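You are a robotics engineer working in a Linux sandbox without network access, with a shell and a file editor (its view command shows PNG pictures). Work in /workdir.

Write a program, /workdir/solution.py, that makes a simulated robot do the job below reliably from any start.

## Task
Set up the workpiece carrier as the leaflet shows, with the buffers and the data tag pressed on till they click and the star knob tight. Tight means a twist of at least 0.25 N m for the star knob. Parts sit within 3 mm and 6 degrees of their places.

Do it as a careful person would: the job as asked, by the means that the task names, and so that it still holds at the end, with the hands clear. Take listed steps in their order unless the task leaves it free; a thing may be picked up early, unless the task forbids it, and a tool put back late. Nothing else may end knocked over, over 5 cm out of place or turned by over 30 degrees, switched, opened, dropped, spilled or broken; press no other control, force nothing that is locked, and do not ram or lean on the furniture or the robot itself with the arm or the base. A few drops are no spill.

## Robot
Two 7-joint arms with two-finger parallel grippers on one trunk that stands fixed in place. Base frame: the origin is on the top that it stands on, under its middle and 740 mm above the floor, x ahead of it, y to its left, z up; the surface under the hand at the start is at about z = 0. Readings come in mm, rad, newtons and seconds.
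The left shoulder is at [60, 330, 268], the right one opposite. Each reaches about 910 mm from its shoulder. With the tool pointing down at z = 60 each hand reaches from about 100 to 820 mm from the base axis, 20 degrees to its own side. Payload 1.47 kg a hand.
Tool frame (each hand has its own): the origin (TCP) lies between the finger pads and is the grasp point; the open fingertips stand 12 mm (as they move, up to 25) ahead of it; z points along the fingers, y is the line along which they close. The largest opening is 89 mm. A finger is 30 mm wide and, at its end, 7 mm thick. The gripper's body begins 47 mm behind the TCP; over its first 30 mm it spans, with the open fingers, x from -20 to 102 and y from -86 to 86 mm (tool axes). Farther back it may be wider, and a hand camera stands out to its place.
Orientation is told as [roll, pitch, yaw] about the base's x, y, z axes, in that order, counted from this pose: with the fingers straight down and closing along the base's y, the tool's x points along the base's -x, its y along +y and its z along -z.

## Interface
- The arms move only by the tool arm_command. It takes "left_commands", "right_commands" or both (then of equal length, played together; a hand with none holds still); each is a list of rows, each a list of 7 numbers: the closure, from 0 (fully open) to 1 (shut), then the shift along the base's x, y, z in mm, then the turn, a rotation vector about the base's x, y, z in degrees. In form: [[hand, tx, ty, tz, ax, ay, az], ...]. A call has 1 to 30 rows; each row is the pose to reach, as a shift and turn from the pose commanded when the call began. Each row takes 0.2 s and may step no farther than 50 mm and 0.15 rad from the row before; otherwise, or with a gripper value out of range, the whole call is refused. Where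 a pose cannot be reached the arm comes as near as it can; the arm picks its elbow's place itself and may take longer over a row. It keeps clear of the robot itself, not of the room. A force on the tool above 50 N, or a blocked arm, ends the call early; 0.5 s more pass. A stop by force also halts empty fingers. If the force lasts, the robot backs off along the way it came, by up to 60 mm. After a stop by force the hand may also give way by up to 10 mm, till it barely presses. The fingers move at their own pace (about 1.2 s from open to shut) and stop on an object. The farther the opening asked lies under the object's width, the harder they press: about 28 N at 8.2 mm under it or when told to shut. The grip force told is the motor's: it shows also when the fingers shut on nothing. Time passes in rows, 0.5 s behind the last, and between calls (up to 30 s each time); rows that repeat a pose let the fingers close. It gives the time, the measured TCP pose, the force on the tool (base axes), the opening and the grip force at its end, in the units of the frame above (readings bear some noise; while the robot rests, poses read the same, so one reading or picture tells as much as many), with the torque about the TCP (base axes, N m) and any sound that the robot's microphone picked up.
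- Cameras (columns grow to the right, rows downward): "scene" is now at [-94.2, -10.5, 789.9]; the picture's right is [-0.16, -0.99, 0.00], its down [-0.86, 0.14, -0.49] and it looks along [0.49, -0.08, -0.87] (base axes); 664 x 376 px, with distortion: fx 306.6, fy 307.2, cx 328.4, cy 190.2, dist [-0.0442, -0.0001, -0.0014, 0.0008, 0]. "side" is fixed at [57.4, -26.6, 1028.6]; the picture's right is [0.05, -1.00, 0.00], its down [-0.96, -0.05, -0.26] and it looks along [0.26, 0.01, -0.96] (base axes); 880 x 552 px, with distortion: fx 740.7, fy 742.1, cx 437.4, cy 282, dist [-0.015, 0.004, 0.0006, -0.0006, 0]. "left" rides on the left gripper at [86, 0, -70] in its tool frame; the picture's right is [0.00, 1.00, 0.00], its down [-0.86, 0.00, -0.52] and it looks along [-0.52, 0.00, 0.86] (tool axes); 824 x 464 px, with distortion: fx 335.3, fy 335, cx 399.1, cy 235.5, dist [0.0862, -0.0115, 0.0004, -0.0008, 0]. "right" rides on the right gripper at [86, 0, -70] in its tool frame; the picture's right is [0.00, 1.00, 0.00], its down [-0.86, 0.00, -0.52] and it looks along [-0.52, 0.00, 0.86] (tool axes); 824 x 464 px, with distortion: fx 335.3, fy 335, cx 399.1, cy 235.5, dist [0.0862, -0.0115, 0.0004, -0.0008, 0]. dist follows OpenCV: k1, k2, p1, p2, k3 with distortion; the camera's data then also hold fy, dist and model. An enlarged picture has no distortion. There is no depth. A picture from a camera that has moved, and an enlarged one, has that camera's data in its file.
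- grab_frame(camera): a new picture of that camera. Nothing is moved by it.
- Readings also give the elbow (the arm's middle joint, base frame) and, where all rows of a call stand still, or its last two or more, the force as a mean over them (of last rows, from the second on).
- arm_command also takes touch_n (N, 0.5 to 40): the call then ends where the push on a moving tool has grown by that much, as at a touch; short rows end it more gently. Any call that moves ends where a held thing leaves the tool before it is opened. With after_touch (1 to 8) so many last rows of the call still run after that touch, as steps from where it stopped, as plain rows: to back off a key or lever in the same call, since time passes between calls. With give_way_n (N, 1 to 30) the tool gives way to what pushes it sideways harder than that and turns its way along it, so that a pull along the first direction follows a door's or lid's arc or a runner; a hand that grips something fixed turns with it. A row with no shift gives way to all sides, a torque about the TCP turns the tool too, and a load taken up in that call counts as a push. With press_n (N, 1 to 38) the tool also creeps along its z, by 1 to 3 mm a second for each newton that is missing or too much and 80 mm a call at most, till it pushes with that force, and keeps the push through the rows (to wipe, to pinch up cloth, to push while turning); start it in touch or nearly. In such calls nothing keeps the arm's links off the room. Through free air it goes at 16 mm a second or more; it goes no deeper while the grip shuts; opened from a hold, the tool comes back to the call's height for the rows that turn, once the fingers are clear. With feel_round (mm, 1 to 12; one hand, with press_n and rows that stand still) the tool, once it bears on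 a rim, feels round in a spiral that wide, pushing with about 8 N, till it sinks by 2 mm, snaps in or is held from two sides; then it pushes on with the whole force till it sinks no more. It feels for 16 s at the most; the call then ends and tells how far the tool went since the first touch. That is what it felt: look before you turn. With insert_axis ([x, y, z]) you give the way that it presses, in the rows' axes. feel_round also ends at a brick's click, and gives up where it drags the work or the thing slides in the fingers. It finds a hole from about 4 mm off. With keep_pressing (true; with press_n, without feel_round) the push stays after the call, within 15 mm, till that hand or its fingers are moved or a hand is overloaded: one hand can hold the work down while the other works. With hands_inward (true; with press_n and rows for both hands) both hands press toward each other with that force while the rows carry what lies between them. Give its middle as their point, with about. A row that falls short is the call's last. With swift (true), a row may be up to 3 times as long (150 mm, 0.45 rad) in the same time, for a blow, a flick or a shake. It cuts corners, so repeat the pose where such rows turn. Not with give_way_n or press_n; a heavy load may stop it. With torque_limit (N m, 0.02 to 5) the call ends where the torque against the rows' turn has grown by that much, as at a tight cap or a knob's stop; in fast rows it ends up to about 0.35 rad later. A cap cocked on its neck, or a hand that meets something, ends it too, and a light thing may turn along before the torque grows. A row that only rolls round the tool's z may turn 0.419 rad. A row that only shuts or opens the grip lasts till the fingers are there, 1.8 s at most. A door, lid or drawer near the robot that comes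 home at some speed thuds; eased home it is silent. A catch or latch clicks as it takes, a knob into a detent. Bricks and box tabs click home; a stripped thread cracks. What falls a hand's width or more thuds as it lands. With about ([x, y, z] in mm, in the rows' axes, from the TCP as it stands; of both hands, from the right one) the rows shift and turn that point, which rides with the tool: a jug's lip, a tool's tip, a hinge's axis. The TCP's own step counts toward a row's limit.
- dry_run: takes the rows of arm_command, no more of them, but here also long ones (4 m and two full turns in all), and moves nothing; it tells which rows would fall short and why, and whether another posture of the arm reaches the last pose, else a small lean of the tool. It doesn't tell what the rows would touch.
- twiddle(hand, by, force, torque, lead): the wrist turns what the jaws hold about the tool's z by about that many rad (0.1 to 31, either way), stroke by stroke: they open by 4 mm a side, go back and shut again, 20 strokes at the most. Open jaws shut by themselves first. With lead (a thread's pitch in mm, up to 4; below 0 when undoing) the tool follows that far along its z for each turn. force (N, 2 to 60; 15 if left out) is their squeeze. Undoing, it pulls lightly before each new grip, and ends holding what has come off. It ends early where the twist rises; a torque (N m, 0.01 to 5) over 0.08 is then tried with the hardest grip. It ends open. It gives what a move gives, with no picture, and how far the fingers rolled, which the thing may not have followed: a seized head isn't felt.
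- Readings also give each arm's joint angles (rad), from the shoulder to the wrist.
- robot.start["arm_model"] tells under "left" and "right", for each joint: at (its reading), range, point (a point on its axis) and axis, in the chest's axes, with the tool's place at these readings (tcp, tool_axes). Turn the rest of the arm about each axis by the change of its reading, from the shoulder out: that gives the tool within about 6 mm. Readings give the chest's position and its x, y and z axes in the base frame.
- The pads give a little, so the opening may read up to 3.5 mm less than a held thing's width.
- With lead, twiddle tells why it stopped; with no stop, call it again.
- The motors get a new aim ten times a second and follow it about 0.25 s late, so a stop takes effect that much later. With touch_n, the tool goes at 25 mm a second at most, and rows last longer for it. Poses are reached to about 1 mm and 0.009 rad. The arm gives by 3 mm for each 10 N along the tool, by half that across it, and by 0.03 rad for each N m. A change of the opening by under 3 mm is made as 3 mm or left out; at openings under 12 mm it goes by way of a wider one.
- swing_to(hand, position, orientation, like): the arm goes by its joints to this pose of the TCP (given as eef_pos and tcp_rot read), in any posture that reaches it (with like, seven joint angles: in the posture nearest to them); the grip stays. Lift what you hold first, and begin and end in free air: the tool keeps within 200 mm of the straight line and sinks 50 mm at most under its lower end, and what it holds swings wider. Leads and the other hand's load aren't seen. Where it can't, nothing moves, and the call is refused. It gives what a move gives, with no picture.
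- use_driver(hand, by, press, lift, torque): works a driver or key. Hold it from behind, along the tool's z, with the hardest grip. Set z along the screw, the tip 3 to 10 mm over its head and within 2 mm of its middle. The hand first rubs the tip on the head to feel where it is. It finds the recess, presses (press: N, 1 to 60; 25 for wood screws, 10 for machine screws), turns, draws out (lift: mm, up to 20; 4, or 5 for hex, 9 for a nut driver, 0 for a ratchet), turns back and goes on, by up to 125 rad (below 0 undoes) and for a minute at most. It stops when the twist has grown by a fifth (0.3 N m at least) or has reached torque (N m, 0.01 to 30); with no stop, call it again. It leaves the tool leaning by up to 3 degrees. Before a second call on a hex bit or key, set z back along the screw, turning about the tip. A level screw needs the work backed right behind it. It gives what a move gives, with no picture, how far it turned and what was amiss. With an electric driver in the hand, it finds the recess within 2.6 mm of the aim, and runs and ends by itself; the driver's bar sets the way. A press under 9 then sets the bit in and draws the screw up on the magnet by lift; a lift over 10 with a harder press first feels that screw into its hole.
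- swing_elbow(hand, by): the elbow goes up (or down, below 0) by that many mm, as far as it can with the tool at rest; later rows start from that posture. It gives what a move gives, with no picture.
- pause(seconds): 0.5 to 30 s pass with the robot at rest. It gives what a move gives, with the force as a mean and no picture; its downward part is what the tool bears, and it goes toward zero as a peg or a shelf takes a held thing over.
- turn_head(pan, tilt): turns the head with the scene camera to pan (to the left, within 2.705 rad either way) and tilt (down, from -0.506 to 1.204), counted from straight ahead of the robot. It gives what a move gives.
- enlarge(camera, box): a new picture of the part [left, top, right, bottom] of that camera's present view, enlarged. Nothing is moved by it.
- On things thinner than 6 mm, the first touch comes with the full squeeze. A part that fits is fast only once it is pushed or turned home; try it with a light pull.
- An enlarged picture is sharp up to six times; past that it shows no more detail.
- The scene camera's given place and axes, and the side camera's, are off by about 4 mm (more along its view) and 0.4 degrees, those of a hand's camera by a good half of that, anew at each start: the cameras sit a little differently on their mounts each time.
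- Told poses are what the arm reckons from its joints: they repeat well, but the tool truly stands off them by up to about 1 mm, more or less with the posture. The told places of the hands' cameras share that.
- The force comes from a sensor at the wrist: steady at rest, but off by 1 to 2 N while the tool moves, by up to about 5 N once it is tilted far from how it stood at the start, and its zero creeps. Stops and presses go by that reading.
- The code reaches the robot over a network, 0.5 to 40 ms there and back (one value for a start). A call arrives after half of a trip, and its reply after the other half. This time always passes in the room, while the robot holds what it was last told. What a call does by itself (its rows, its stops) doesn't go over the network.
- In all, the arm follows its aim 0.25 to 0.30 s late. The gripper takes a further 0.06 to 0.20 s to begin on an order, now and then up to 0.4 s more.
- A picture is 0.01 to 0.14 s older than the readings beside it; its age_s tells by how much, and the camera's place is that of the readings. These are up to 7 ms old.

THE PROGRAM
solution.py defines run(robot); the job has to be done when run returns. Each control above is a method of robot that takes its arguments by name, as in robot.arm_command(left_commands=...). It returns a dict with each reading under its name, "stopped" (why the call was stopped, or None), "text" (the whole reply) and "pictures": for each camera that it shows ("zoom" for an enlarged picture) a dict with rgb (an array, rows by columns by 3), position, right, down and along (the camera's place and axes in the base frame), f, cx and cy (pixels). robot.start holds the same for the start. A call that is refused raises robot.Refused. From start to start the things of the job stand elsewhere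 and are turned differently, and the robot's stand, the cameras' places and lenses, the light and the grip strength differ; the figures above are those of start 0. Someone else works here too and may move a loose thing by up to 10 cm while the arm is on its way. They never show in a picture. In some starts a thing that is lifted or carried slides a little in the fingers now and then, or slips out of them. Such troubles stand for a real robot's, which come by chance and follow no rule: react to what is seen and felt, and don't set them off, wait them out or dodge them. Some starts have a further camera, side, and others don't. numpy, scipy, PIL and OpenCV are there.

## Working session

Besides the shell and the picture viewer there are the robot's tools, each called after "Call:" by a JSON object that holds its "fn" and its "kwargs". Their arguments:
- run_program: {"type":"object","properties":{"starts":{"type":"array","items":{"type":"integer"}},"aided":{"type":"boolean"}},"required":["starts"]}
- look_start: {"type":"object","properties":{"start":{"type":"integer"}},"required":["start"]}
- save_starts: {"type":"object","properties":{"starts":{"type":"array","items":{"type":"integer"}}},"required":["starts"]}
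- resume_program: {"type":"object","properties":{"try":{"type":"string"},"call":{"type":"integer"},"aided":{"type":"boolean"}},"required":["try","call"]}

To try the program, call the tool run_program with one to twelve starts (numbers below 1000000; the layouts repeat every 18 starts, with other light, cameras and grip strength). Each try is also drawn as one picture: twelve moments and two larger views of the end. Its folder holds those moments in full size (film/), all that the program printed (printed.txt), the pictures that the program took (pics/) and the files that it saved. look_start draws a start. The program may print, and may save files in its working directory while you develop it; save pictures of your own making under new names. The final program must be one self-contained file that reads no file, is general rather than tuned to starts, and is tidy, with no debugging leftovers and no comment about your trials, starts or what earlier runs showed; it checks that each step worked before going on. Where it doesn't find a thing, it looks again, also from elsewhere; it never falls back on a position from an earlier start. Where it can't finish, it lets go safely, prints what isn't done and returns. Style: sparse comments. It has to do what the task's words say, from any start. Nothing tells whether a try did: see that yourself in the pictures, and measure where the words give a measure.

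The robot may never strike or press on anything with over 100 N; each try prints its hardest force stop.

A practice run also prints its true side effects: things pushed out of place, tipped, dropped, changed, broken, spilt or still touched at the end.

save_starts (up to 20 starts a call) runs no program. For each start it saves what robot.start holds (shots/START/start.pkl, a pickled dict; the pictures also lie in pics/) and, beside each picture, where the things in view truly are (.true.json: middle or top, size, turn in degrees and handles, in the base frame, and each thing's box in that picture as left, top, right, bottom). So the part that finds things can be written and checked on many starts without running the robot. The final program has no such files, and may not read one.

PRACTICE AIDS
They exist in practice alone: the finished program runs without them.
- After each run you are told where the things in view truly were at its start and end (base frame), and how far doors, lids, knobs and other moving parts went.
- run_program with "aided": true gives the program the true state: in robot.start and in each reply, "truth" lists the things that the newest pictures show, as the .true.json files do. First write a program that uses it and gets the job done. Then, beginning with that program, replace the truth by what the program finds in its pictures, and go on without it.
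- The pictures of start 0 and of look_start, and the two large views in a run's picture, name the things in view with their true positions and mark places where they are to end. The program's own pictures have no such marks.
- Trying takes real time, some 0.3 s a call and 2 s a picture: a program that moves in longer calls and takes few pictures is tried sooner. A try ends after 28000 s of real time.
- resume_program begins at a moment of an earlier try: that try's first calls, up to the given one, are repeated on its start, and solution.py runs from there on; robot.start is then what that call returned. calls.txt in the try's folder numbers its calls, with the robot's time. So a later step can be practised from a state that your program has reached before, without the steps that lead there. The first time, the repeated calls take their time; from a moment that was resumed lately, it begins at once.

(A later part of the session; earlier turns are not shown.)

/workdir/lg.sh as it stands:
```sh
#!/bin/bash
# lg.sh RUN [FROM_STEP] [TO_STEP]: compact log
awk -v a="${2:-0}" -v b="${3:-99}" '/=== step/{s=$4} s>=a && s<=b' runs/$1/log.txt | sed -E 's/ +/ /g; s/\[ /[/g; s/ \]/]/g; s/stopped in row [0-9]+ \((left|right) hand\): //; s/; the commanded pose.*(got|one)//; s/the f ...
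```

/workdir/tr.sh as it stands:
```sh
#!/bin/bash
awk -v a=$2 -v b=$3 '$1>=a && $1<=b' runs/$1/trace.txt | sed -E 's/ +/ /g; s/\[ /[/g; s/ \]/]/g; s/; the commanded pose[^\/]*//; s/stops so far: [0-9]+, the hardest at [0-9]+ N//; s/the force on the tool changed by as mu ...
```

```bash
cd /workdir && W=200 ./lg.sh 032_start129 8 8 | tail -30; W=200 ./tr.sh 032_start129 540 570 | head
```

```text
 548.6 === step 8 thick pin
 562.4 elbow right [-90. -387. 519.] [-28. -277. 547.] [-53. -316. 543.]
 571.5 inspect thick pin [153.26 -285.71 11.45] [1, 2] [('thick pin', 90, 88), ('thick pin', 90, 88), ('thick pin', 92, 15), ('thick pin', 102, 15)] [152.62 -285.78 10.71]
 602.9 elbow right [-124. -194. 459.] [81. -270. 559.] [26. -252. 553.]
 607.9 elbow right [-112. -416. 496.] [-65. -257. 528.] [-92. -315. 523.]
 607.9 shove left board B [153.02 -234.55 32.72] [-0.34 0.03 -0.94] [35.88 -2.91 -0.]
 624.4 shoved [34.98 -3.25 0.08] None [-1.5 0.1 1.1]
 689.2 elbow right [-125. -463. 459.] [-28. -277. 547.] [-57. -319. 542.]
 698.1 inspect thick pin [152.41 -285.82 10.53] [7, 8] [('thick pin', 90, 105), ('thick pin', 90, 105), ('thick pin', 90, 28), ('thick pin', 90, 10)] [152.59 -285.9 10.82]
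 701.5 elbow right [-117. -197. 467.] [81. -270. 559.] [35. -254. 555.]
 706.8 elbow right [-112. -414. 496.] [-65. -257. 528.] [-93. -314. 523.]
 706.8 plan left 10.69 b -40 w 15.7 10 final [-0.21 -0.74 -0.64] [270. -34. 66.] [-0.52 0.38 -0.77]
 714.1 pregrasp 9 0.82 218 [0.64 -1.01 -0.35]
 719.2 down [0.35 0.29 0.87] False [153.05 -286.01 11.59] 92
 720.5 shut 15.5 15.7 [0.3 -1.2 0.4]
 730.0 in hand 0.75 [0.75 0.7 0.49 0.52 0.22 0.69 0.23] [-1.91 0.16 0.64] 0.3
 730.0 carrier 10 0.81 366 [-0.41 -0.16 1.03] -0.06
 735.8 lower 6 [-0.46 -0.07 -0.38] False
 739.0 carrier 11 0.77 296 [0.23 0.07 1.06] 0.02
 739.0 seat thick pin 0.72 [-0.22 -0.32 -0.75] 0.1
 552.7 l 12 {} [261.8 -58.9 340.7] F [-0.3 0. 0.3] gap 70.4 q [0.9 0. 0.1 1.7 0.3 1.7 -2.3] 
 556.0 swing_t l 0 {} [299.9 469.9 339.9] F [0.2 0.1 0.4] gap 70.4 q [-0.5 -0.7 -0. 2.3 -0. 1.5 0.] 
 561.0 r 20 {} [289.1 -359.2 145.3] F [-0.5 0.7 -0.8] gap 18.1 q [0.1 -0.7 -0.7 2.8 0.1 1.1 -2.] 
 562.4 swing_e r 0 {'by': 28.694618803368144} [289.1 -359. 145.5] F [-0.4 1.1 -0.8] gap 18.1 q [-0.3 -0.6 -0.3 2.8 0.4 1.2 -2.3] 
 567.3 r 21 {} [229.1 -235.5 141.] F [0.4 0.7 -0.4] gap 18.1 q [-0.3 -1.3 1. 2.9 0.7 1.5 0.3] 
```

```bash
cd /workdir && cat src/a_geometry.py src/b_things.py
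```

```text
"""Sets up the workpiece carrier: buffers, tag, bushes, pins, nest plate, washer, star knob.

Lengths are in mm. A pose is a 4 x 4 matrix. A thing's frame has its origin in the middle of
its foot and its z along the way that is up once it is fitted.
"""
import contextlib
import functools
import heapq
import itertools
import math
import re
import warnings
from typing import NamedTuple

import cv2
import numpy as np
from scipy import ndimage
from scipy.spatial.transform import Rotation


# ---------------------------------------------------------------- geometry

IDENTITY = np.eye(3)
UP = IDENTITY[2]
DOWN = np.diag([-1.0, 1.0, -1.0])


def rating(option):
    return option[0]


def unit(v):
    v = np.asarray(v, float)
    return v / (norm(v)[..., None] + 1e-12)


def norm(v):
    return np.sqrt(np.einsum('...i,...i', v, v))


def wrap(angle):
    return (angle + np.pi) % (2 * np.pi) - np.pi


def angle_between(a, b):
    return np.degrees(np.arccos(np.clip(unit(a) @ unit(b), -1, 1)))


def rot(v):
    x, y, z = map(float, v)
    angle = math.sqrt(x * x + y * y + z * z) + 1e-12
    K = np.array([[0, -z, y], [z, 0, -x], [-y, x, 0]]) / angle
    return IDENTITY + math.sin(angle) * K + (1 - math.cos(angle)) * K @ K


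def rotvec(R):
    return Rotation.from_matrix(R).as_rotvec()


def turn_z(degrees):
    return rot([0, 0, np.radians(degrees)])


def turn_y(degrees):
    return rot([0, np.radians(degrees), 0])


def turn_onto(a, b):
    """The shortest rotation that takes direction a to direction b."""
    axis = np.cross(unit(a), unit(b))
    if norm(axis) < 1e-9:
        axis = np.cross(a, [0.6, 0.64, 0.48])
    return rot(unit(axis) * np.radians(angle_between(a, b)))


def pose(p=(0, 0, 0), R=IDENTITY):
    T = np.eye(4)
    T[:3, :3], T[:3, 3] = R, p
    return T


def inverse(T):
    return pose(-T[:3, :3].T @ T[:3, 3], T[:3, :3].T)


def apply(T, points):
    return np.asarray(points, float) @ T[:3, :3].T + T[:3, 3]


def shifted(T, by):
    return pose(T[:3, 3] + by, T[:3, :3])


def backed(T, by):
    return shifted(T, -by * T[:3, 2])


def heading(T):
    return np.degrees(np.arctan2(T[1, 0], T[0, 0]))


def tool(yaw, lean=0.0):
    """Fingers down, the wrist leaning toward the bearing yaw, the camera on the upper side."""
    return turn_z(yaw) @ turn_y(lean) @ DOWN


def circle(count):
    t = (np.arange(count) + 0.5) * 2 * np.pi / count
    return np.c_[np.cos(t), np.sin(t), np.zeros(count)]


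def box(centre, size):
    return pose(centre), np.array(size, float) / 2, False


def cylinder(x, y, radius, low, high):
    return pose([x, y, (low + high) / 2]), np.array([radius, radius, (high - low) / 2]), True


def distance(points, solid):
    """Signed distance from points to a box or a cylinder."""
    T, half, is_round = solid
    q = np.abs((points - T[:3, 3]) @ T[:3, :3])
    a, b, c = q[..., 0] - half[0], q[..., 1] - half[1], q[..., 2] - half[2]
    if is_round:
        a, b = np.hypot(q[..., 0], q[..., 1]) - half[0], -1e3
    outside = np.maximum(a, 0) ** 2 + np.maximum(b, 0) ** 2 + np.maximum(c, 0) ** 2
    return np.sqrt(outside) + np.minimum(np.maximum(np.maximum(a, b), c), 0)


def box_surface(low, high, spacing):
    axes = [np.linspace(a, b, int(np.ceil((b - a) / spacing)) + 1) for a, b in zip(low, high)]
    grid = np.stack(np.meshgrid(*axes), -1).reshape(-1, 3)
    return grid[(np.isclose(grid, low) | np.isclose(grid, high)).any(1)]


# ---------------------------------------------------------------- the kit

# Outlines of the round things as (radius, height), from the foot up.
PROFILES = {
    'buffer': [(18.5, 0), (19, 0.5), (19, 19.5), (18.5, 20)],
    'tag': [(14.4, 0), (14.9, 0.5), (14.9, 12.3), (14.2, 13)],
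    'bush': [(7.6, 0), (8.85, 1.7), (8.85, 14), (13.3, 14), (13.8, 14.5), (13.8, 22.5), (13.3, 23)],
    'thin pin': [(4.7, 0), (5.85, 1.6), (5.85, 18), (10.9, 18), (10.9, 30), (5.9, 30), (5.9, 47), (3.1, 53.5)],
    'thick pin': [(4.7, 0), (5.85, 1.6), (5.85, 18), (10.9, 18), (10.9, 30), (7.85, 30), (7.85, 47), (5, 53.5)],
    'washer': [(15.3, 0), (15.7, 0.4), (15.7, 7.6), (15.3, 8)],
    'knob': [(9.2, 0), (9.2, 16), (20, 16), (20, 25), (17.3, 27), (5, 28)],
    'corner stud': [(5, 0), (5, 12), (3.45, 15)],
    'tag peg': [(3, 0), (3, 6), (1.4, 9)],
    'screw': [(3.85, 0), (3.85, 55), (2.8, 57)],
    'peg': [(3.65, 0), (3.65, 5), (3, 6)],
}
PROFILES['plain knob'] = PROFILES['knob']
# Radii of the circles that show on the under side and on the top.
FACE_CIRCLES = {
    'buffer': ([6, 9.5], [5.2, 9.5]), 'tag': ([4.7], [3.2, 10, 11.4]), 'bush': ([6.1], [6.1]),
    'washer': ([4.3], [4.3]), 'knob': ([5.2], []),
}
STAR_LOBE = 0.085
RESTING_TILTS = {'buffer': (0, 90, 180), 'tag': (0, 90, 180), 'bush': (0, 69, 90, 180), 'thin pin': (0, 90),
                 'thick pin': (0, 90), 'washer': (0, 180), 'knob': (0, 58, 90, 180)}
SHANK = {'bush': 14, 'thin pin': 18, 'thick pin': 18}
KIT = {'buffer': 4, 'tag': 1, 'bush': 2, 'thin pin': 1, 'thick pin': 1, 'nest': 1, 'washer': 1, 'knob': 1}
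PLATE_TOP = 20.0
STUDS = [(84, 64), (-84, 64), (-84, -64), (84, -64)]
TAG_PEG = (0, -57)
BUSH_HOLES = [(-36, 0), (36, 0)]

# Flat things: size, circles on the top as (x, y, radius), and what stands on the top.
PLATES = {
    'carrier': ((200, 160, PLATE_TOP), [(*at, 9.15) for at in BUSH_HOLES] + [(*TAG_PEG, 15.4), (*TAG_PEG, 18.5)],
                [('corner stud', at) for at in STUDS] + [('tag peg', TAG_PEG), ('screw', (0, 0))]),
    'board A': ((190, 220, 12), [],
                [('peg', (x, y)) for x in (-45, 45) for y in (0, 65)] + [('peg', (x, -60)) for x in (-60, 0, 60)]),
    'board B': ((200, 220, 24), [(-60, -5, 9.5), (60, -5, 9.5), (-30, -62, 6.5), (30, -62, 6.5)], []),
    'nest': ((180, 48, 16), [(-71, 0, 10), (-36, 0, 6.0), (0, 0, 4.3), (36, 0, 7.9), (71, 0, 10)], []),
}
LABELS = {'carrier': box((0, 56, PLATE_TOP), (100, 6, 0)), 'board A': box((0, -101, 12), (84, 6, 0)),
          'board B': box((0, -101, 24), (84, 6, 0))}
LEAFLET = pose((0, 48, 132.5), rot([np.radians(-20), 0, 0])), np.array([210, 1, 141.0]), False


def profile_solids(kind, x=0, y=0, z=0):
    profile = PROFILES[kind]
    return [cylinder(x, y, max(r0, r1) * (1 + STAR_LOBE * (kind == 'knob' and r1 > 12)), z + z0, z + z1)
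            for (r0, z0), (r1, z1) in zip(profile, profile[1:]) if z1 > z0]


@functools.lru_cache(None)
def own_solids(kind):
    if kind == 'leaflet':
        return [LEAFLET, (pose((0, 192, 0), turn_z(180)) @ LEAFLET[0], *LEAFLET[1:])]
    if kind in PROFILES:
        return profile_solids(kind)
    size, _, posts = PLATES[kind]
    solids = [box((0, 0, size[2] / 2), size)]
    solids += [cylinder(*at, PROFILES[post][0][0], 0, size[2] + height(post)) for post, at in posts]
    if kind == 'board B':
        solids += [box((x, 65, 15), (8, 64, 30)) for x in (-50, 50)]
    return solids


def height(kind):
    if kind == 'leaflet':
        return 265
    return PROFILES[kind][-1][1] if kind in PROFILES else PLATES[kind][0][2]


ROBOT_SOLIDS = [cylinder(0, 0, 62, 0, 130), cylinder(-20, 0, 40, 0, 800)] + [
    cylinder(60, y, *shape) for y in (-330, 330) for shape in ((64, 0, 12), (50, 0, 190), (75, 190, 330))]
# The robot lets no hand come closer to the arms' columns than this.
KEEP_OFF = [cylinder(60, y, radius, low, 330) for y in (-330, 330) for radius, low in ((72, 0), (77, 40))]


class Thing:
    def __init__(self, kind, T, score=0.0):
        self.kind, self.T, self.score = kind, T, score
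        self.seat = None
        self.squeeze = 1.0

    @property
    def axis(self):
        return self.T[:3, 2]

    @property
    def centre(self):
        return apply(self.T, [0, 0, height(self.kind) / 2])

    @property
    def tilt(self):
        return angle_between(self.axis, UP)

    def solids(self):
        return [(self.T @ T, half, is_round) for T, half, is_round in own_solids(self.kind)]


def solids_of(things):
    return [solid for thing in things for solid in thing.solids()]


def ground_level(points, things):
    """The height of the plate or table under the points."""
    level = np.zeros(points.shape[:-1])
    for thing in things:
        if thing.kind in PLATES:
            length, width, top = PLATES[thing.kind][0]
            over = (np.abs(apply(inverse(thing.T), points)[..., :2]) < [length / 2, width / 2]).all(-1)
            level = np.maximum(level, over * (thing.T[2, 3] + top))
    return level
```

```bash
cd /workdir && cat src/d_vision.py src/e_finding.py | head -c 29000
```

```text
# ---------------------------------------------------------------- outlines and pictures

def outline(kind, eye, step):
    """Points, tangents and weights of the edges that a thing shows to an eye in its own frame."""
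    grain = 2.0 ** np.round(np.log2(norm(eye) / 60))
    return stored_outline(kind, tuple(np.round(eye / grain) * grain + 0.01), step)


@functools.lru_cache(3000)
def stored_outline(kind, eye, step):
    return (round_outline if kind in PROFILES else flat_outline)(kind, np.array(eye), step)


def ring(kind, radius, z, angles):
    if kind == 'knob' and radius > 12:
        radius = radius * (1 + STAR_LOBE * np.cos(6 * angles))
    return np.stack([radius * np.cos(angles), radius * np.sin(angles), np.full(len(angles), z)], 1)


def round_outline(kind, eye, step):
    profile = PROFILES[kind]
    count = 72
    angles = np.arange(count) * 2 * np.pi / count
    rings = [ring(kind, r, z, angles) for r, z in profile]
    tangents = [unit(np.roll(P, -1, 0) - np.roll(P, 1, 0)) for P in rings]
    normals = [-UP] + [unit(np.cross(t0 + t1, b - a))
                       for a, b, t0, t1 in zip(rings, rings[1:], tangents, tangents[1:])] + [UP]
    pieces = []
    for i, P in enumerate(rings):
        below, above = (((eye - P) * n).sum(1) > 0 for n in normals[i:i + 2])
        beside_face = any(np.abs(n[..., 2]).min() > 0.99 for n in normals[i:i + 2])
        crease = np.mean((normals[i] * normals[i + 1]).sum(-1)) < (0.8 if beside_face else 0.6)
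        weight = np.where(below != above, 1.0, 0.5 * crease * below)
        weight[np.arange(count) % max(1, round(count * step / (2 * np.pi * profile[i][0]))) > 0] = 0
        pieces.append((P, tangents[i], weight))
    for i, (a, b) in enumerate(zip(rings, rings[1:])):
        if profile[i + 1][1] - profile[i][1] < 1.5:
            continue
        facing = ((eye - a) * normals[i + 1]).sum(1)
        for j in np.nonzero(facing * np.roll(facing, -1) < 0)[0]:
            k = (j + 1) % count
            share = facing[j] / (facing[j] - facing[k])
            pieces.append(line_piece(a[j] + share * (a[k] - a[j]), b[j] + share * (b[k] - b[j]), step))
    for outward, radii, z in zip((-1, 1), FACE_CIRCLES.get(kind, ()), (0, height(kind))):
        if unit(eye - UP * z)[2] * outward > 0.12:
            pieces += [circle_piece((0, 0, z), r, step) for r in radii]
    points, tangents, weights = join(pieces)
    probes = points[:, None] + unit(eye - points)[:, None] * (0.6 * 1.35 ** np.arange(16))[:, None]
    radii, levels = np.array(profile, float).T
    limit = np.interp(probes[..., 2], levels + 1e-6 * np.arange(len(levels)), radii, left=0, right=0)
    if kind == 'knob':
        limit *= 1 + STAR_LOBE * (limit > 12) * np.cos(6 * np.arctan2(probes[..., 1], probes[..., 0]))
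    seen = (np.hypot(probes[..., 0], probes[..., 1]) > limit - 0.15).all(1)
    return points[seen], tangents[seen], weights[seen]


def circle_piece(centre, radius, step):
    rim = circle(max(8, int(2 * np.pi * radius / step)))
    return rim * radius + centre, np.cross(UP, rim), 1.0


def line_piece(a, b, step, weight=1.0):
    a, b = np.array(a, float), np.array(b, float)
    count = int(norm(b - a) / step) + 1
    return a + (b - a) * ((np.arange(count) + 0.5) / count)[:, None], unit(b - a), weight


def join(pieces):
    points = np.vstack([p[0] for p in pieces])
    tangents = np.vstack([np.broadcast_to(p[1], p[0].shape) for p in pieces])
    weights = np.concatenate([np.broadcast_to(p[2], len(p[0])) for p in pieces])
    return points[weights > 0], tangents[weights > 0], weights[weights > 0]


def flat_outline(kind, eye, step):
    if kind == 'leaflet':
        corners = [(-210, 96, 265), (-210, 0, 0.5), (210, 0, 0.5), (210, 96, 265)]
        return join([line_piece(a, b, 4 * step) for a, b in zip(corners, corners[1:])])
    (length, width, top), circles, posts = PLATES[kind]
    corners = np.array([(1, 1, 0), (-1, 1, 0), (-1, -1, 0), (1, -1, 0)]) * [length / 2, width / 2, 0]
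    pieces = [circle_piece((x, y, top), r, step) for x, y, r in circles]
    for a, b in zip(corners, np.roll(corners, -1, 0)):
        facing = unit(eye - a) @ unit(a + b)
        pieces.append(line_piece(a + UP * top, b + UP * top, 2.5 * step, 0.5 if facing > 0 else 1.0))
        if kind == 'nest' and facing > 0.1:
            pieces.append(line_piece(a, b, 2.5 * step))
    for post, at in posts:
        points, tangents, weights = outline(post, np.round((eye - [*at, top]) / 10) * 10, step)
        pieces.append((points + [*at, top], tangents, weights))
    points, tangents, weights = join(pieces)
    seen = ~hidden(points, eye, own_solids(kind)[1:], -1.5)
    return points[seen], tangents[seen], weights[seen]


def hidden(points, eye, solids, grow):
    """Which points lie behind one of the solids."""
    result, directions = np.zeros(len(points), bool), unit(points - eye)
    for T, half, is_round in solids:
        half, toward = np.maximum(half + grow, 0.1), T[:3, 3] - eye
        tangent = toward @ toward - half @ half
        close = np.nonzero(directions @ toward > (np.sqrt(tangent) if tangent > 0 else -np.inf))[0]
        if len(close) == 0:
            continue
        start, ray = -toward @ T[:3, :3], (points[close] - eye) @ T[:3, :3] + 1e-9
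        near, far = ((-np.sign(ray) * half - start) / ray).max(1), ((np.sign(ray) * half - start) / ray).min(1)
        if is_round:
            a, b = (ray[:, :2] ** 2).sum(1), ray[:, :2] @ start[:2]
            root = np.sqrt(np.maximum(b * b - a * (start[:2] @ start[:2] - half[0] ** 2), 0))
            near, far = np.maximum(near, (-b - root) / a), np.minimum(far, (-b + root) / a)
        result[close] |= (near < far) & (near < 1) & (far > 0)
    return result


def finger_solids(T, gap):
    solids = []
    for side, (out, back, front) in itertools.product((-1, 1), ((8, 20, 0), (11, 38, 20), (22, 52, 38), (42, 100, 52))):
        centre = (0, side * (gap + out) / 2, fingertip(gap) - (back + front) / 2)
        solids.append((T @ pose(centre), np.array([32, out, back - front]) / 2, False))
    return solids


def sample(image, pixels):
    grid = np.asarray(pixels, np.float32)
    values = cv2.remap(image, grid.reshape(len(grid), -1, 2), None, cv2.INTER_LINEAR, borderMode=cv2.BORDER_REPLICATE)
    return values.reshape(grid.shape[:-1] + image.shape[2:])


def ramp(x, zero, one):
    return np.clip((x - zero) / (one - zero), 0, 1)


def mat_colour(view):
    colours = view.smooth(1.6)[::4, ::4].reshape(-1, 3)
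    r, g, b = np.log(colours + 8).T
    green = np.where(g > np.maximum(r, b), g - (r + b) / 2, -1)
    return np.median(colours[green > np.percentile(green, 70)], 0)


def tints(rgb, mat):
    """How well each pixel fits each colour, judged against the colour of the mat."""
    r, g, b = np.moveaxis(np.log(rgb / mat + 0.08), -1, 0)
    warm, light, reddish = (r + g) / 2 - b, (r + g + b) / 3, ramp(r - g, 0.6, 0.9)
    yellow, blue = ramp(warm, 0.25, 0.5) * (1 - reddish), ramp(-warm, 0.25, 0.45)
    plain = (1 - reddish) * (1 - yellow) * (1 - blue)
    grey = plain * ramp((r + b) / 2 - g, 0.06, 0.13)
    black = np.maximum(ramp(light, -0.5, -1.0) * (1 - reddish) * (1 - yellow), grey * ramp(light, 0.15, -0.3))
    glare = ramp(rgb.min(-1), 170, 210) * ramp(rgb[..., 0], 225, 245)
    return {'red': reddish * ramp(g - b, 0.6, 0.4), 'yellow': np.maximum(yellow, 0.55 * glare), 'blue': blue, 'plain': np.maximum(plain, glare),
            'black': black, 'covered': 1 - plain + grey, 'white': grey * ramp(light, 0, 0.3)}


def edge_layers(rgb, count=8):
    """The strength of the edges in a picture, a layer for each direction."""
    shades = np.log(rgb + 30)
    shades = 1.4 * shades - 0.82 * shades.mean(2, keepdims=True)
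    gx, gy = (cv2.Sobel(shades, cv2.CV_32F, *order) / 4 for order in ((1, 0), (0, 1)))
    a, b = (gx * gx - gy * gy).sum(2), 2 * (gx * gy).sum(2)
    size, direction = np.sqrt(np.hypot(a, b)), np.arctan2(b, a) / 2
    pixels, across = np.indices(size.shape)[::-1].transpose(1, 2, 0), np.dstack([np.cos(direction), np.sin(direction)])
    ridge = size >= np.maximum(sample(size, pixels + across), sample(size, pixels - across))
    strength = ridge * size ** 2 / (size ** 2 + 0.09 ** 2)
    return np.array([strength * ramp(np.cos(2 * (direction - k * np.pi / count)), 0.5, 0.85) for k in range(count)], np.float32)


class View:
    """An enlarged picture of a hand's camera."""

    def __init__(self, picture, hand, T, gap):
        self.hand, self.tool, self.fingers = hand, T, finger_solids(T, gap)
        axes = np.array([picture['right'], picture['down'], picture['along']]).T
        self.told = pose(picture['position'], Rotation.from_matrix(axes).as_matrix())
        self.f, self.middle = picture['f'], np.array([picture['cx'], picture['cy']])
        self.rgb = picture['rgb']
        self.size = np.array(self.rgb.shape[1::-1])
        self.slack = np.eye(4)
        self.blurred = {}

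    def smooth(self, sigma):
        if sigma not in self.blurred:
            self.blurred[sigma] = cv2.GaussianBlur(self.rgb.astype(np.float32), (0, 0), sigma)
        return self.blurred[sigma]

    def edges(self):
        return edge_layers(self.smooth(0.8)).max(0)

    def tints(self):
        return tints(self.smooth(1.6), self.hand.mat)

    @property
    def T(self):
        return self.told @ self.hand.mount @ self.slack

    @property
    def eye(self):
        return self.T[:3, 3]

    def project(self, points):
        local = apply(inverse(self.T), points)
        return local[..., :2] / np.maximum(local[..., 2:], 1) * self.f + self.middle

    def ground(self, pixels):
        """Where the rays through the pixels meet the table."""
        rays = np.c_[(pixels - self.middle) / self.f, np.ones(len(pixels))] @ self.T[:3, :3].T
        return self.eye + rays * self.eye[2] / np.maximum(-rays[:, 2:], 0.05)

    def scale(self, point):
        """Pixels for each mm."""
        return self.f / max(apply(inverse(self.T), point)[2], 1)

    def sees(self, points, solids=()):
        pixels = self.project(points)
        seen = ((pixels > 3) & (pixels < self.size - 4)).all(1)
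        if seen.any():
            seen[seen] = ~hidden(points[seen], self.eye, self.fingers, 0.7) & ~hidden(points[seen], self.eye, solids, -0.5)
        return seen


def spacing(view, thing):
    return max(1.5, round(5 / view.scale(thing.centre)) / 2)


def measure(view, thing, reach, solids=()):
    """Looks for the picture's edges within reach (mm) of the thing's outline.

    Gives the outline's points, the directions in which a move of them shows, how far off the
    edges lie along these, the points' weights and the edges' strengths.
    """
    eye = apply(inverse(thing.T), view.eye)
    scale = view.scale(thing.centre)
    points, tangents, weights = outline(thing.kind, eye, spacing(view, thing))
    points, tangents = apply(thing.T, points * [1, thing.squeeze, 1]), tangents @ thing.T[:3, :3].T
    seen = view.sees(points, solids) & (norm(np.cross(tangents, unit(points - view.eye))) > 0.25)
    points, tangents, weights = points[seen], tangents[seen], weights[seen]
    if len(points) < 6:
        return None
    pixels = view.project(points)
    along = unit(view.project(points + 0.1 * tangents) - pixels)
    across = along[:, ::-1] * [1, -1]
    normals = unit(np.cross(tangents, points - view.eye))
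    gain = ((view.project(points + 0.1 * normals) - pixels) * across).sum(1) / 0.1
    pitch = 2.0 ** np.clip(np.round(np.log2(reach * scale / 7)), 0, 2)
    half = max(2, int(np.ceil(reach * scale / pitch)))
    offsets = np.arange(-half - 2, half + 3) * pitch
    grid = pixels[:, None] + across[:, None] * offsets[:, None]
    image = view.smooth(0.8 * pitch)
    colours = sum(sample(image, grid + along[:, None] * k * pitch) for k in (-1.5, 0, 1.5)) / 3
    change = (colours[:, 2:] - colours[:, :-2]) / (colours.mean((1, 2)) + 30)[:, None, None]
    grey = change.mean(2, keepdims=True)
    slope = np.sqrt(grey[..., 0] ** 2 + 2 * ((change - grey) ** 2).sum(2))
    before, at, after = slope[:, :-2], slope[:, 1:-1], slope[:, 2:]
    strength = np.where((at >= before) & (at > after), at ** 2 / (at ** 2 + 0.06 ** 2), 0)
    place = offsets[2:-2] + pitch * np.clip(0.5 * (before - after) / np.minimum(before - 2 * at + after, -1e-6), -0.5, 0.5)
    best = np.argmax((strength + 0.3 * np.minimum(at, 1) * (strength > 0)) * np.exp(-0.5 * (place / (0.8 * half * pitch)) ** 2), 1)
    rows = np.arange(len(points))
    return points, normals, place[rows, best] / gain, weights, strength[rows, best]


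def twist_rows(points, normals, T):
    """How a small shift and turn in the axes of T moves the points along their normals."""
    local, direction = apply(inverse(T), points), normals @ T[:3, :3]
    return np.c_[direction, np.cross(local, direction)]


def nudged(T, twist):
    return T @ pose(twist[:3], rot(twist[3:]))


def solve_robustly(A, offsets, weights, tolerance, stiffness, pull=0):
    x = np.zeros(A.shape[1])
    for width in (3, 2, 1.5, 1, 1):
        w = weights / (1 + ((offsets - A @ x) / (width * tolerance)) ** 2) ** 2
        x = np.linalg.solve(A.T @ (A * w[:, None]) + np.diag(stiffness), A.T @ (w * offsets) + stiffness * pull)
    return x


FREE = (10, 10, 10, 0.3, 0.3, 0.3)
FLAT = (10, 10, 1e-4, 1e-6, 1e-6, 0.3)
UPRIGHT = (10, 10, 10, 1e-6, 1e-6, 0.3)
CAMERA_PLAY = (0.3, 0.3, 0.3, 1e-6, 1e-6, 1e-6)


def refine(thing, views, reaches, freedom=FREE, solids=(), riders=()):
    """Fits the thing's pose to the edges, its own and those of the riders that have their seats on it.

    freedom tells how far it may be off, along and about its own axes.
    """
    middle = pose(UP * height(thing.kind) / 2 * (thing.kind in PROFILES))
    stiffness, moved = 1 / np.array(freedom) ** 2, np.zeros(6)
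    for reach in reaches:
        rows, group = [], [thing] + [Thing(rider.kind, thing.T @ rider.seat) for rider in riders]
        for view, member in itertools.product(views, group):
            found = measure(view, member, reach, [*solids, *solids_of(other for other in group if other is not member)])
            if found:
                points, normals, offsets, weights, strengths = found
                tolerance = max(0.3 * reach, 0.6 / view.scale(thing.centre))
                rows.append(np.c_[twist_rows(points, normals, thing.T @ middle) / tolerance,
                                  offsets / tolerance, weights * strengths * (1 if member is thing else 0.4)])
        if not rows:
            break
        rows = np.vstack(rows)
        twist = solve_robustly(rows[:, :6], rows[:, 6], rows[:, 7], 1, stiffness, -moved)
        thing.T = nudged(thing.T @ middle, twist) @ inverse(middle)
        moved += twist
    return thing


def edge_support(thing, views, solids=()):
    """The share of the outline that the pictures bear out, and the outline's visible length."""
    hits = total = 0.0
    for view in views:
        tolerance = max(0.5, 0.9 / view.scale(thing.centre))
        found = measure(view, thing, 2 * tolerance, solids)
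        if found:
            offsets, weights, strengths = found[2:]
            weights = weights * spacing(view, thing)
            hits += (weights * strengths * np.exp(-0.5 * (offsets / tolerance) ** 2)).sum()
            total += weights.sum()
    return hits / (total + 10), total


def calibrate(views, plates, reaches):
    """Fits the flat things and the mounts of the cameras together; each view may be a little off."""
    hands = list({view.hand: 0 for view in views})
    spread = np.concatenate([FLAT] * len(plates) + [(2, 2, 2, 0.005, 0.005, 0.005)] * len(hands)
                            + [(0.4, 0.4, 0.4, 0.001, 0.001, 0.001)] * len(views))
    for reach in reaches:
        blocks = []
        for (i, plate), (k, view) in itertools.product(enumerate(plates), enumerate(views)):
            found = measure(view, plate, reach)
            if found:
                points, normals, offsets, weights, strengths = found
                block = np.zeros((len(points), len(spread) // 6, 6))
                block[:, i] = twist_rows(points, normals, plate.T)
                block[:, len(plates) + hands.index(view.hand)] = block[:, k - len(views)] = -twist_rows(points, normals, view.T)
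                tolerance = max(0.3 * reach, 0.6 / view.scale(plate.centre))
                blocks.append(np.c_[block.reshape(len(points), -1) / tolerance, offsets / tolerance, 0.2 * weights * strengths])
        rows = np.vstack(blocks)
        so_far = [np.r_[T[:3, 3], rotvec(T[:3, :3])] for T in [h.mount for h in hands] + [v.slack for v in views]]
        twists = iter(solve_robustly(rows[:, :-2], rows[:, -2], rows[:, -1], 1, 1 / spread ** 2,
                                     -np.r_[np.zeros(6 * len(plates)), np.ravel(so_far)]).reshape(-1, 6))
        for plate in plates:
            plate.T = nudged(plate.T, next(twists))
        for hand in hands:
            hand.mount = nudged(hand.mount, next(twists))
        for view in views:
            view.slack = nudged(view.slack, next(twists))


# ---------------------------------------------------------------- finding things

CELL = 4.0
AREA = np.stack(np.meshgrid(np.arange(20, 700, CELL), np.arange(-620, 620, CELL), [0.0], indexing='ij'), -1)[:, :, 0]
DOUBTFUL = 35
REVERSAL = {'buffer': 20, 'tag': 13, 'thin pin': 48, 'thick pin': 48}
TINT = {'buffer': 'black', 'thick pin': 'black', 'tag': 'yellow', 'bush': 'yellow', 'knob': 'red',
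        'washer': 'plain', 'thin pin': 'plain', 'nest': 'blue'}


def plan_views(views, images, z, solids=()):
    """Each image as a map of the area at height z; NaN where its view does not see."""
    points = (AREA + UP * np.asarray(z)[..., None]).reshape(-1, 3)
    maps = [np.where(view.sees(points, solids).reshape(AREA.shape[:2]),
                     sample(image.astype(np.float32), view.project(points).reshape(*AREA.shape[:2], 2)), np.nan)
            for view, image in zip(views, images)]
    return np.array(maps)


def tint_map(views, tint, z, solids=()):
    return plan_views(views, [view.tints[tint] for view in views], z, solids)


def mean_seen(maps):
    return np.nansum(maps, 0) / np.maximum(np.isfinite(maps).sum(0), 1)


def peaks(scores, spacing, least):
    cells = np.argwhere((scores == ndimage.maximum_filter(scores, int(2 * spacing / CELL) + 1)) & (scores > least))
    return sorted(map(tuple, cells), key=lambda cell: -scores[cell])


def rectangles(filled, inner, outer, turns, least=0.25):
    """Poses on the table at which the inner rectangle is filled and the rest of the outer one is empty."""
    reach = int(norm(outer[1][:2]) / CELL) + 3
    grid = np.stack(np.meshgrid(*[np.arange(-reach, reach + 1) * CELL] * 2, [0], indexing='ij'), -1)[:, :, 0]
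    scores = []
    for turn in turns:
        inside, around = (ramp(distance(grid @ turn_z(turn), (T, half + 99 * UP, False)), CELL / 2, -CELL / 2)
                          for T, half, _ in (inner, outer))
        kernel = inside / inside.sum() - (around - inside) / (around - inside).sum()
        scores.append(cv2.filter2D(filled.astype(np.float32), -1, kernel.astype(np.float32), borderType=cv2.BORDER_CONSTANT))
    scores = np.array(scores)
    return [pose(AREA[cell], turn_z(turns[scores[:, cell[0], cell[1]].argmax()])) for cell in peaks(scores.max(0), 60, least)]


def rate_flat(thing, views, solids, riders):
    solids = solids + solids_of(Thing(rider.kind, thing.T @ rider.seat) for rider in riders)
    refine(thing, views, (14, 9, 6, 4), UPRIGHT if thing.kind == 'nest' else FLAT, solids)
    share, length = np.transpose([edge_support(refine(Thing(thing.kind, thing.T), [view], (4, 2.5, 1.5), FLAT, solids), [view], solids)
                                  for view in views])
    thing.score = share @ length / (length.sum() + 5)
    return thing


def find_flat(kind, views, others, known=None, riders=()):
    """The best fit for the carrier, a board or the nest, clear of the others; None if there is none."""
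    length, width, top = PLATES[kind][0]
    solids, options = solids_of(others), []
    likely = -90 if 'board' in kind else heading(known.T) if known and kind == 'carrier' else None
    if known:
        thing = rate_flat(Thing(kind, known.T), views, solids, riders)
        options.append((thing.score + 0.12, thing) if thing.score > 0.3 else (0.4, Thing(kind, known.T)))
    for level in (0, 30) if kind == 'nest' else (0,):
        places = rectangles(mean_seen(tint_map(views, TINT.get(kind, 'covered'), top + level)),
                            box((0, 0, 0), (length, width, 0)), box((0, 0, 0), (length + 30, width + 30, 0)), range(0, 180, 4))
        places = [T for T in places if kind == 'nest' or all(norm(T[:2, 3] - t.T[:2, 3]) > 120 for t in others if t.kind != 'nest')]
        for T, turn in itertools.product(places[:4], range(0, 360, 90 if 'board' in kind else 180)):
            thing = rate_flat(Thing(kind, shifted(T, UP * level) @ pose(R=turn_z(turn))), views, solids, riders)
            askew = 0 if likely is None else 1 - np.cos(np.radians(heading(thing.T) - likely))
            if thing.score > 0.25:
                options.append((thing.score - 0.15 * askew, thing))
    return max(options, key=rating, default=(0, None))[1]


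def find_leaflet(views, solids):
    """Finds the foot of the leaflet, which faces the robot."""
    white = mean_seen(tint_map(views, 'white', 0, solids))
    places = rectangles(white, box((0, 6, 0), (420, 12, 0)), box((0, 0, 0), (450, 24, 0)), range(-130, -50, 2), 0.45)
    return [refine(Thing('leaflet', T), views, (10, 6, 4), FLAT) for T in places[:1]]


def find_clutter(views, things):
    """Boxes round whatever else covers the mat, and a map of the bare mat."""
    solids = ROBOT_SOLIDS + solids_of(things)
    maps = tint_map(views, 'covered', 0, solids)
    bare = np.nan_to_num(maps, nan=1).min(0) < 0.5
    covered = ndimage.binary_opening(ndimage.binary_closing(~bare & np.isfinite(maps).any(0), iterations=2), iterations=7)
    boxes, band = [], 8
    for row in range(0, len(covered), band):
        for run, in ndimage.find_objects(ndimage.label(covered[row:row + band].mean(0) > 0.5)[0]):
            low, high = AREA[row, run.start], AREA[row, run.stop - 1] + [band * CELL, 0, 80]
            boxes.append(box((low + high) / 2, high - low))
    return boxes, bare


def spots(views, tint, things, clutter):
    """Places of that tint where the pictures show edges that the known things do not account for."""
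    covers = ROBOT_SOLIDS + solids_of(t for t in things if t.kind not in PLATES) + [(T, half + 15, False) for T, half, _ in clutter]
    covers += [(t.T @ LABELS[t.kind][0], *LABELS[t.kind][1:]) for t in things if t.kind in LABELS]
    images = []
    for view in views:
        edges = ramp(view.edges, 0.4, 0.8).astype(np.float32)
        for thing in (t for t in things if t.kind in PLATES):
            points = outline(thing.kind, apply(inverse(thing.T), view.eye), 1)[0]
            for pixel in view.project(apply(thing.T, np.vstack([points, points * [1, 1, 0]]))).round().astype(int).tolist():
                cv2.circle(edges, pixel, 3, 0, -1)
        grid = np.indices(edges.shape)[::-1, 1::3, 1::3].transpose(1, 2, 0)
        covered = hidden(view.ground(grid.reshape(-1, 2)), view.eye, covers + view.fingers, 4).reshape(grid.shape[:2])
        free = cv2.resize(np.float32(~covered), tuple(view.size))
        blobs = [cv2.GaussianBlur(image * free, (0, 0), width * view.scale(view.ground(view.size[None] / 2)[0]))
                 for image, width in ((edges, 12), (np.float32(view.tints[tint]), 7))]
        images.append(np.sqrt(blobs[0] * blobs[1]))
    level = ground_level(AREA, things) + 14
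    scores = mean_seen(plan_views(views, images, level, ROBOT_SOLIDS + solids_of(t for t in things if t.kind == 'leaflet')))
    return [AREA[cell] + UP * level[cell] for cell in peaks(scores, 12, 0.08)]


def axis_choices(kind, perched):
    tilts = (0, 14, 27, 40, 53, 66, 78, 90, 106, 122, 140, 160, 180)
    if 'pin' in kind:
        tilts = range(0, 181, 10) if perched else (0, 90)
    counts = [max(1, round((48 if 'pin' in kind else 26) * np.sin(np.radians(tilt)))) for tilt in tilts]
    return [turn_z(360 * k / count) @ turn_y(tilt) for tilt, count in zip(tilts, counts) for k in range(count)]


@functools.lru_cache(None)
def template(kind, slant):
    """The outline and some inner points, about the thing's middle, as seen from that many degrees off its axis."""
    shape = 'plain knob' if kind == 'knob' else kind
    points, tangents, weights = round_outline(shape, turn_y(slant) @ [0, 0.01, 400], 2.5)
    levels = np.linspace(2, height(kind) - 2, 3)
    inner = np.vstack([circle(6) * 0.7 * np.interp(z, *np.array(PROFILES[kind]).T[::-1]) + UP * z for z in levels])
    return points - UP * height(kind) / 2, tangents, weights, inner - UP * height(kind) / 2


class Patch:
    """A view's surroundings of a point, at one pixel to the mm, as evidence for edges and tints."""
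    HALF = 64

    def __init__(self, view, point, solids):
        self.point, self.range = point, norm(view.eye - point)
        self.axes = turn_onto(UP, point - view.eye)
        plane = np.indices((2 * self.HALF,) * 2)[::-1].transpose(1, 2, 0) - self.HALF
        places = point + plane @ self.axes[:, :2].T
        self.seen = view.sees(places.reshape(-1, 3), solids).reshape(places.shape[:2])
        rgb = sample(view.smooth(0.8 if view.scale(point) < 2.2 else 1.6), view.project(places))
        edges = [cv2.GaussianBlur(cv2.dilate(layer, np.ones((3, 3))), (0, 0), 0.9) for layer in edge_layers(rgb)]
        self.edges = np.array([layer - np.maximum(1.1 * cv2.GaussianBlur(layer, (0, 0), 5), 0.3) for layer in edges]) * self.seen
        self.tints = tints(rgb, view.hand.mat)

    def flatten(self, offsets):
        local = offsets @ self.axes
        return local[:, :2] / (1 + local[:, 2:] / self.range)

    def scores(self, kind, turns, heights, shifts):
        """Evidence for the thing, for each of its turns, with its middle at that height and each shift."""
        tint = np.minimum(self.tints[TINT[kind]] - 0.5, 0.5 * (TINT[kind] != 'plain')) * self.seen
        layers = np.float32(np.concatenate([self.edges, tint[None]])).ravel()
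        size = 2 * self.HALF
        steps = self.flatten(shifts).round().astype(int) @ [1, size]
        result = []
        for R, z in zip(turns, heights):
            back = -self.axes[:, 2] @ R
            points, tangents, weights, inner = template(kind, 5 * round(angle_between(back, UP) / 5))
            R = R @ turn_z(np.degrees(np.arctan2(back[1], back[0])))
            pixels = self.flatten(np.vstack([points, inner]) @ R.T + UP * (z - self.point[2])).round().astype(int)
            along = tangents @ R.T @ self.axes
            layer = np.r_[np.round(np.arctan2(along[:, 0], -along[:, 1]) * 8 / np.pi).astype(int) % 8, [8] * len(inner)]
            cells = layer * size * size + (pixels + self.HALF) @ [1, size]
            result.append(np.r_[weights, [1.0] * len(inner)] @ layers.take(cells[:, None] + steps, mode='clip'))
        return np.array(result)


def resting_heights(kind, R, levels):
    """The heights of the thing's middle where it lies on one of the levels or stands in a hole there."""
    lift = -((part_cloud(kind) - UP * height(kind) / 2) @ R[2]).min()
    sunk = [level - SHANK[kind] for level in levels if kind in SHANK and R[2, 2] > 0.99 and level > SHANK[kind]]
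    return [level + lift for level in [*levels, *sunk]]


def gleam(view, pin, solids):
    """Evidence for a polished pin, whose edges are faint: it stands out from the ground all along."""
    spine = apply(pin.T, np.arange(0.5, height(pin.kind))[:, None] * UP)
    across = np.cross(pin.axis, unit(pin.centre - view.eye))
    offsets = np.r_[-22, -18, 18, 22, np.arange(-3.5, 4)]
    light = np.log(sample(view.smooth(0.8), view.project(spine[:, None] + offsets[:, None] * unit(across))).mean(2) + 20)
    contrast = np.maximum(np.abs(light[:, 4:] - np.median(light[:, :4])).max(1), np.ptp(light[:, 4:], axis=1))
    return (2 * ramp(contrast, 0.15, 0.4) - 1.4)[view.sees(spine, solids)].sum() * norm(across)


def evidence(thing, views, solids):
    """How much of the pictures the thing explains, in mm of edge for each view that sees it."""
    total = []
    for view in views:
        share, length = edge_support(refine(Thing(thing.kind, thing.T), [view], (1.5,), CAMERA_PLAY, solids), [view], solids)
        inner = apply(thing.T, template(thing.kind, 0)[3] + UP * height(thing.kind) / 2)
        inner = inner[view.sees(inner, solids)]
        if len(inner) > 4:
            tint = tints(sample(view.smooth(0.8), view.project(inner)[None]), view.hand.mat)[TINT[thing.kind]].mean()
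            total.append((share - 0.3) * length - 150 * max(0.55 - tint, 0)
                         + (gleam(view, thing, solids) if thing.kind == 'thin pin' else 0))
    return sum(total) / max(len(total), 1.5)


def implausibility
```

```bash
cd /workdir && sed -n '/^def implausibility/,$p' src/e_finding.py; ./build.sh lib; wc lib.py; awk 'length>130' lib.py | wc -l; awk 'length>120' lib.py | wc -l; python3 -m pyflakes lib.py 2>&1 | head; grep -n "#" lib.py | cut -c1-170
```

```text
def implausibility(thing, things):
    """A penalty for a thing that floats, sinks into another or leans on nothing."""
    points = apply(thing.T, part_cloud(thing.kind))
    room = np.min([distance(points, solid) for solid in solids_of(things) + ROBOT_SOLIDS], 0)
    if thing.kind in SHANK and abs(thing.axis[2]) > 0.98 and thing.T[2, 3] > 3 and any(
            norm(apply(t.T, [x, y, 0])[:2] - thing.centre[:2]) < 4 for t in things if t.kind in PLATES for x, y, _ in PLATES[t.kind][1]):
        return 6 * (thing.tilt > 100)
    misfit = max(abs(min(room.min(), points[:, 2].min())) - 2.5, 0)
    leaning = room[points[:, 2] > points[:, 2].min() + 4].min() < 3
    resting = min(abs(thing.tilt - tilt) for tilt in RESTING_TILTS[thing.kind]) < 8
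    return 6 * misfit + 20 * (not leaning and not resting) + 6 * (thing.tilt > 100)


def ranked(things):
    return sorted(things, key=lambda thing: -thing.score)


def reversed_pose(thing):
    return thing.T @ pose(UP * REVERSAL[thing.kind], turn_y(180))


def judged(kind, T, views, things):
    solids = ROBOT_SOLIDS + solids_of(things)
    thing = refine(Thing(kind, T), views, (3, 2, 1.5, 1), (5, 5, 5, 0.1, 0.1, 0.3), solids)
    if kind == 'washer' and thing.tilt > 90:
        thing.T = thing.T @ pose(UP * height(kind), turn_y(180))
    thing.score = evidence(thing, views, solids) - implausibility(thing, things)
    return thing


def search(kinds, point, views, things, keep=3, perched=False):
    """Poses of things of these kinds that rest near the point, the best first; perched ones may rest on others."""
    views = [view for view in views if view.sees(point + circle(6) * 10, ROBOT_SOLIDS).sum() > 2]
    patches = [Patch(view, point, ROBOT_SOLIDS + solids_of(t for t in things if t.kind not in PLATES)) for view in views]
    shifts = np.stack(np.meshgrid(*[np.arange(-16, 17, 1.6)] * 2, [0]), -1).reshape(-1, 3)
    levels = {*ground_level(point + shifts, things),
              *(t.T[2, 3] + height(t.kind) for t in things if t.kind in PROFILES and t.tilt < 5 and norm((t.centre - point)[:2]) < 20)}
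    found = []
    for kind in kinds if views else ():
        turns, heights = zip(*[(R, z + lift) for R in axis_choices(kind, perched) for z in resting_heights(kind, R, levels)
                               for lift in ((-9, -5, 0, 5) if perched else (0,))])
        scores = sum(patch.scores(kind, turns, heights, shifts) for patch in patches)
        taken = []
        for k in np.argsort(-scores.max(1)):
            if all(angle_between(turns[k][:, 2], turns[j][:, 2]) > 20 or abs(heights[k] - heights[j]) > 5 for j in taken):
                taken.append(k)
            if len(taken) == keep:
                break
        options = [judged(kind, pose([*(point + shifts[scores[k].argmax()])[:2], heights[k]], turns[k] @ turn_z(spin))
                          @ pose(-UP * height(kind) / 2), views, things)
                   for k in taken for spin in ((0, 20, 40) if kind == 'knob' else (0,))]
        for _ in range(3 * (kind in REVERSAL)):
            best = ranked(options)[0]
            options.append(judged(kind, reversed_pose(best), views, things))
            if options[-1].score < best.score:
                break
        found += options
    return ranked(found)


def find_parts(views, wanted, things, clutter, ruled_out=(), remembered=()):
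    """Finds the wanted number of each kind of round part among the known things."""
    parts = []
    for tint in ('red', 'yellow', 'black', 'plain'):
        kinds = [kind for kind in wanted if wanted[kind] and TINT[kind] == tint and kind in PROFILES]
        if not kinds:
            continue
        places = spots(views, tint, things + parts, clutter)[:14 if tint == 'plain' else sum(wanted[k] for k in kinds) + 4]
        options = [thing for point in places for thing in search(kinds, point, views, things + parts)]
        for thing in ranked(options + [thing for thing in remembered if thing.kind in kinds]):
            if (thing.score > 0 and sum(part.kind == thing.kind for part in parts) < wanted[thing.kind]
                    and all(norm(thing.centre - other.centre) > 20 for other in parts + [t for t in ruled_out if t.kind == thing.kind])):
                parts.append(thing)
    return parts


def identify(thing, views, things, clutter=()):
    """Explanations of what close views show at the thing's place, or else nearby; the best first."""
    if thing.kind == 'nest':
        options = [refine(Thing('nest', thing.T @ pose(R=turn_z(turn) @ turn_y(tilt))), views, (8, 5, 3, 2, 1))
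                   for turn in (0, 180) for tilt in (0, -10, 10)]
        for option in options:
            option.score = 150 * (edge_support(option, views, solids_of(things))[0] - 0.25)
        return ranked(options)
    alike = [kind for kind in KIT if TINT[kind] == TINT[thing.kind]]
    options = ranked(search(alike, thing.centre, views, things, 4) + [judged(thing.kind, thing.T, views, things)])
    if options[0].score < DOUBTFUL:
        options = ranked(options + search([thing.kind], thing.centre, views, things, 6, perched=True)
                         + find_parts(views, {thing.kind: 1}, things, clutter))
    if norm(options[0].centre - thing.centre) > 8:
        options = ranked(options + search(alike, options[0].centre, views, things, 4))
    return options


def settle(thing, views, solids):
    """Takes a thing that nearly stands or lies for one that does so exactly, and fits it again."""
    nearest = 90 * round(thing.tilt / 90)
    freedom = (5, 5, 5, 0.1, 0.1, 0.3)
    if abs(thing.tilt - nearest) < (3 if thing.kind == 'nest' else 7):
        axis = unit(thing.axis * ([1, 1, 0] if nearest == 90 else UP))
        thing.T = pose(thing.centre - axis * height(thing.kind) / 2, turn_onto(thing.axis, axis) @ thing.T[:3, :3])
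        freedom = freedom if nearest == 90 else UPRIGHT
    return refine(thing, views, (1.5, 1, 0.8), freedom, solids)
 2040 12741 97677 lib.py
16
43
python3.13: No module named pyflakes
21:# ---------------------------------------------------------------- geometry
137:# ---------------------------------------------------------------- the kit
139:# Outlines of the round things as (radius, height), from the foot up.
154:# Radii of the circles that show on the under side and on the top.
169:# Flat things: size, circles on the top as (x, y, radius), and what stands on the top.
211:# The robot lets no hand come closer to the arms' columns than this.
251:# ---------------------------------------------------------------- arms
574:# ---------------------------------------------------------------- outlines and pictures
924:# ---------------------------------------------------------------- finding things
1233:# ---------------------------------------------------------------- grasps
1235:# Where the fingers may take a part: from and to which height, and its width there.
1242:# Up to which tilt a part that is let go falls on its foot, and between which tilts on its side.
1285:        # End to end, which only serves to fetch a lying part out of a tight spot.
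1396:        # A lying part rolls aside, so one finger may come down close along it.
1508:# ---------------------------------------------------------------- looking
1510:# Poses from which a hand sees its half of the table: x, y, z, bearing and lean; each round looks from elsewhere.
1719:# ---------------------------------------------------------------- the job
1721:# The leaflet's steps: the part and its seat on the carrier.
1726:# How high above its seat a part meets its post or hole, and how low it has to get to count as threaded on.
```

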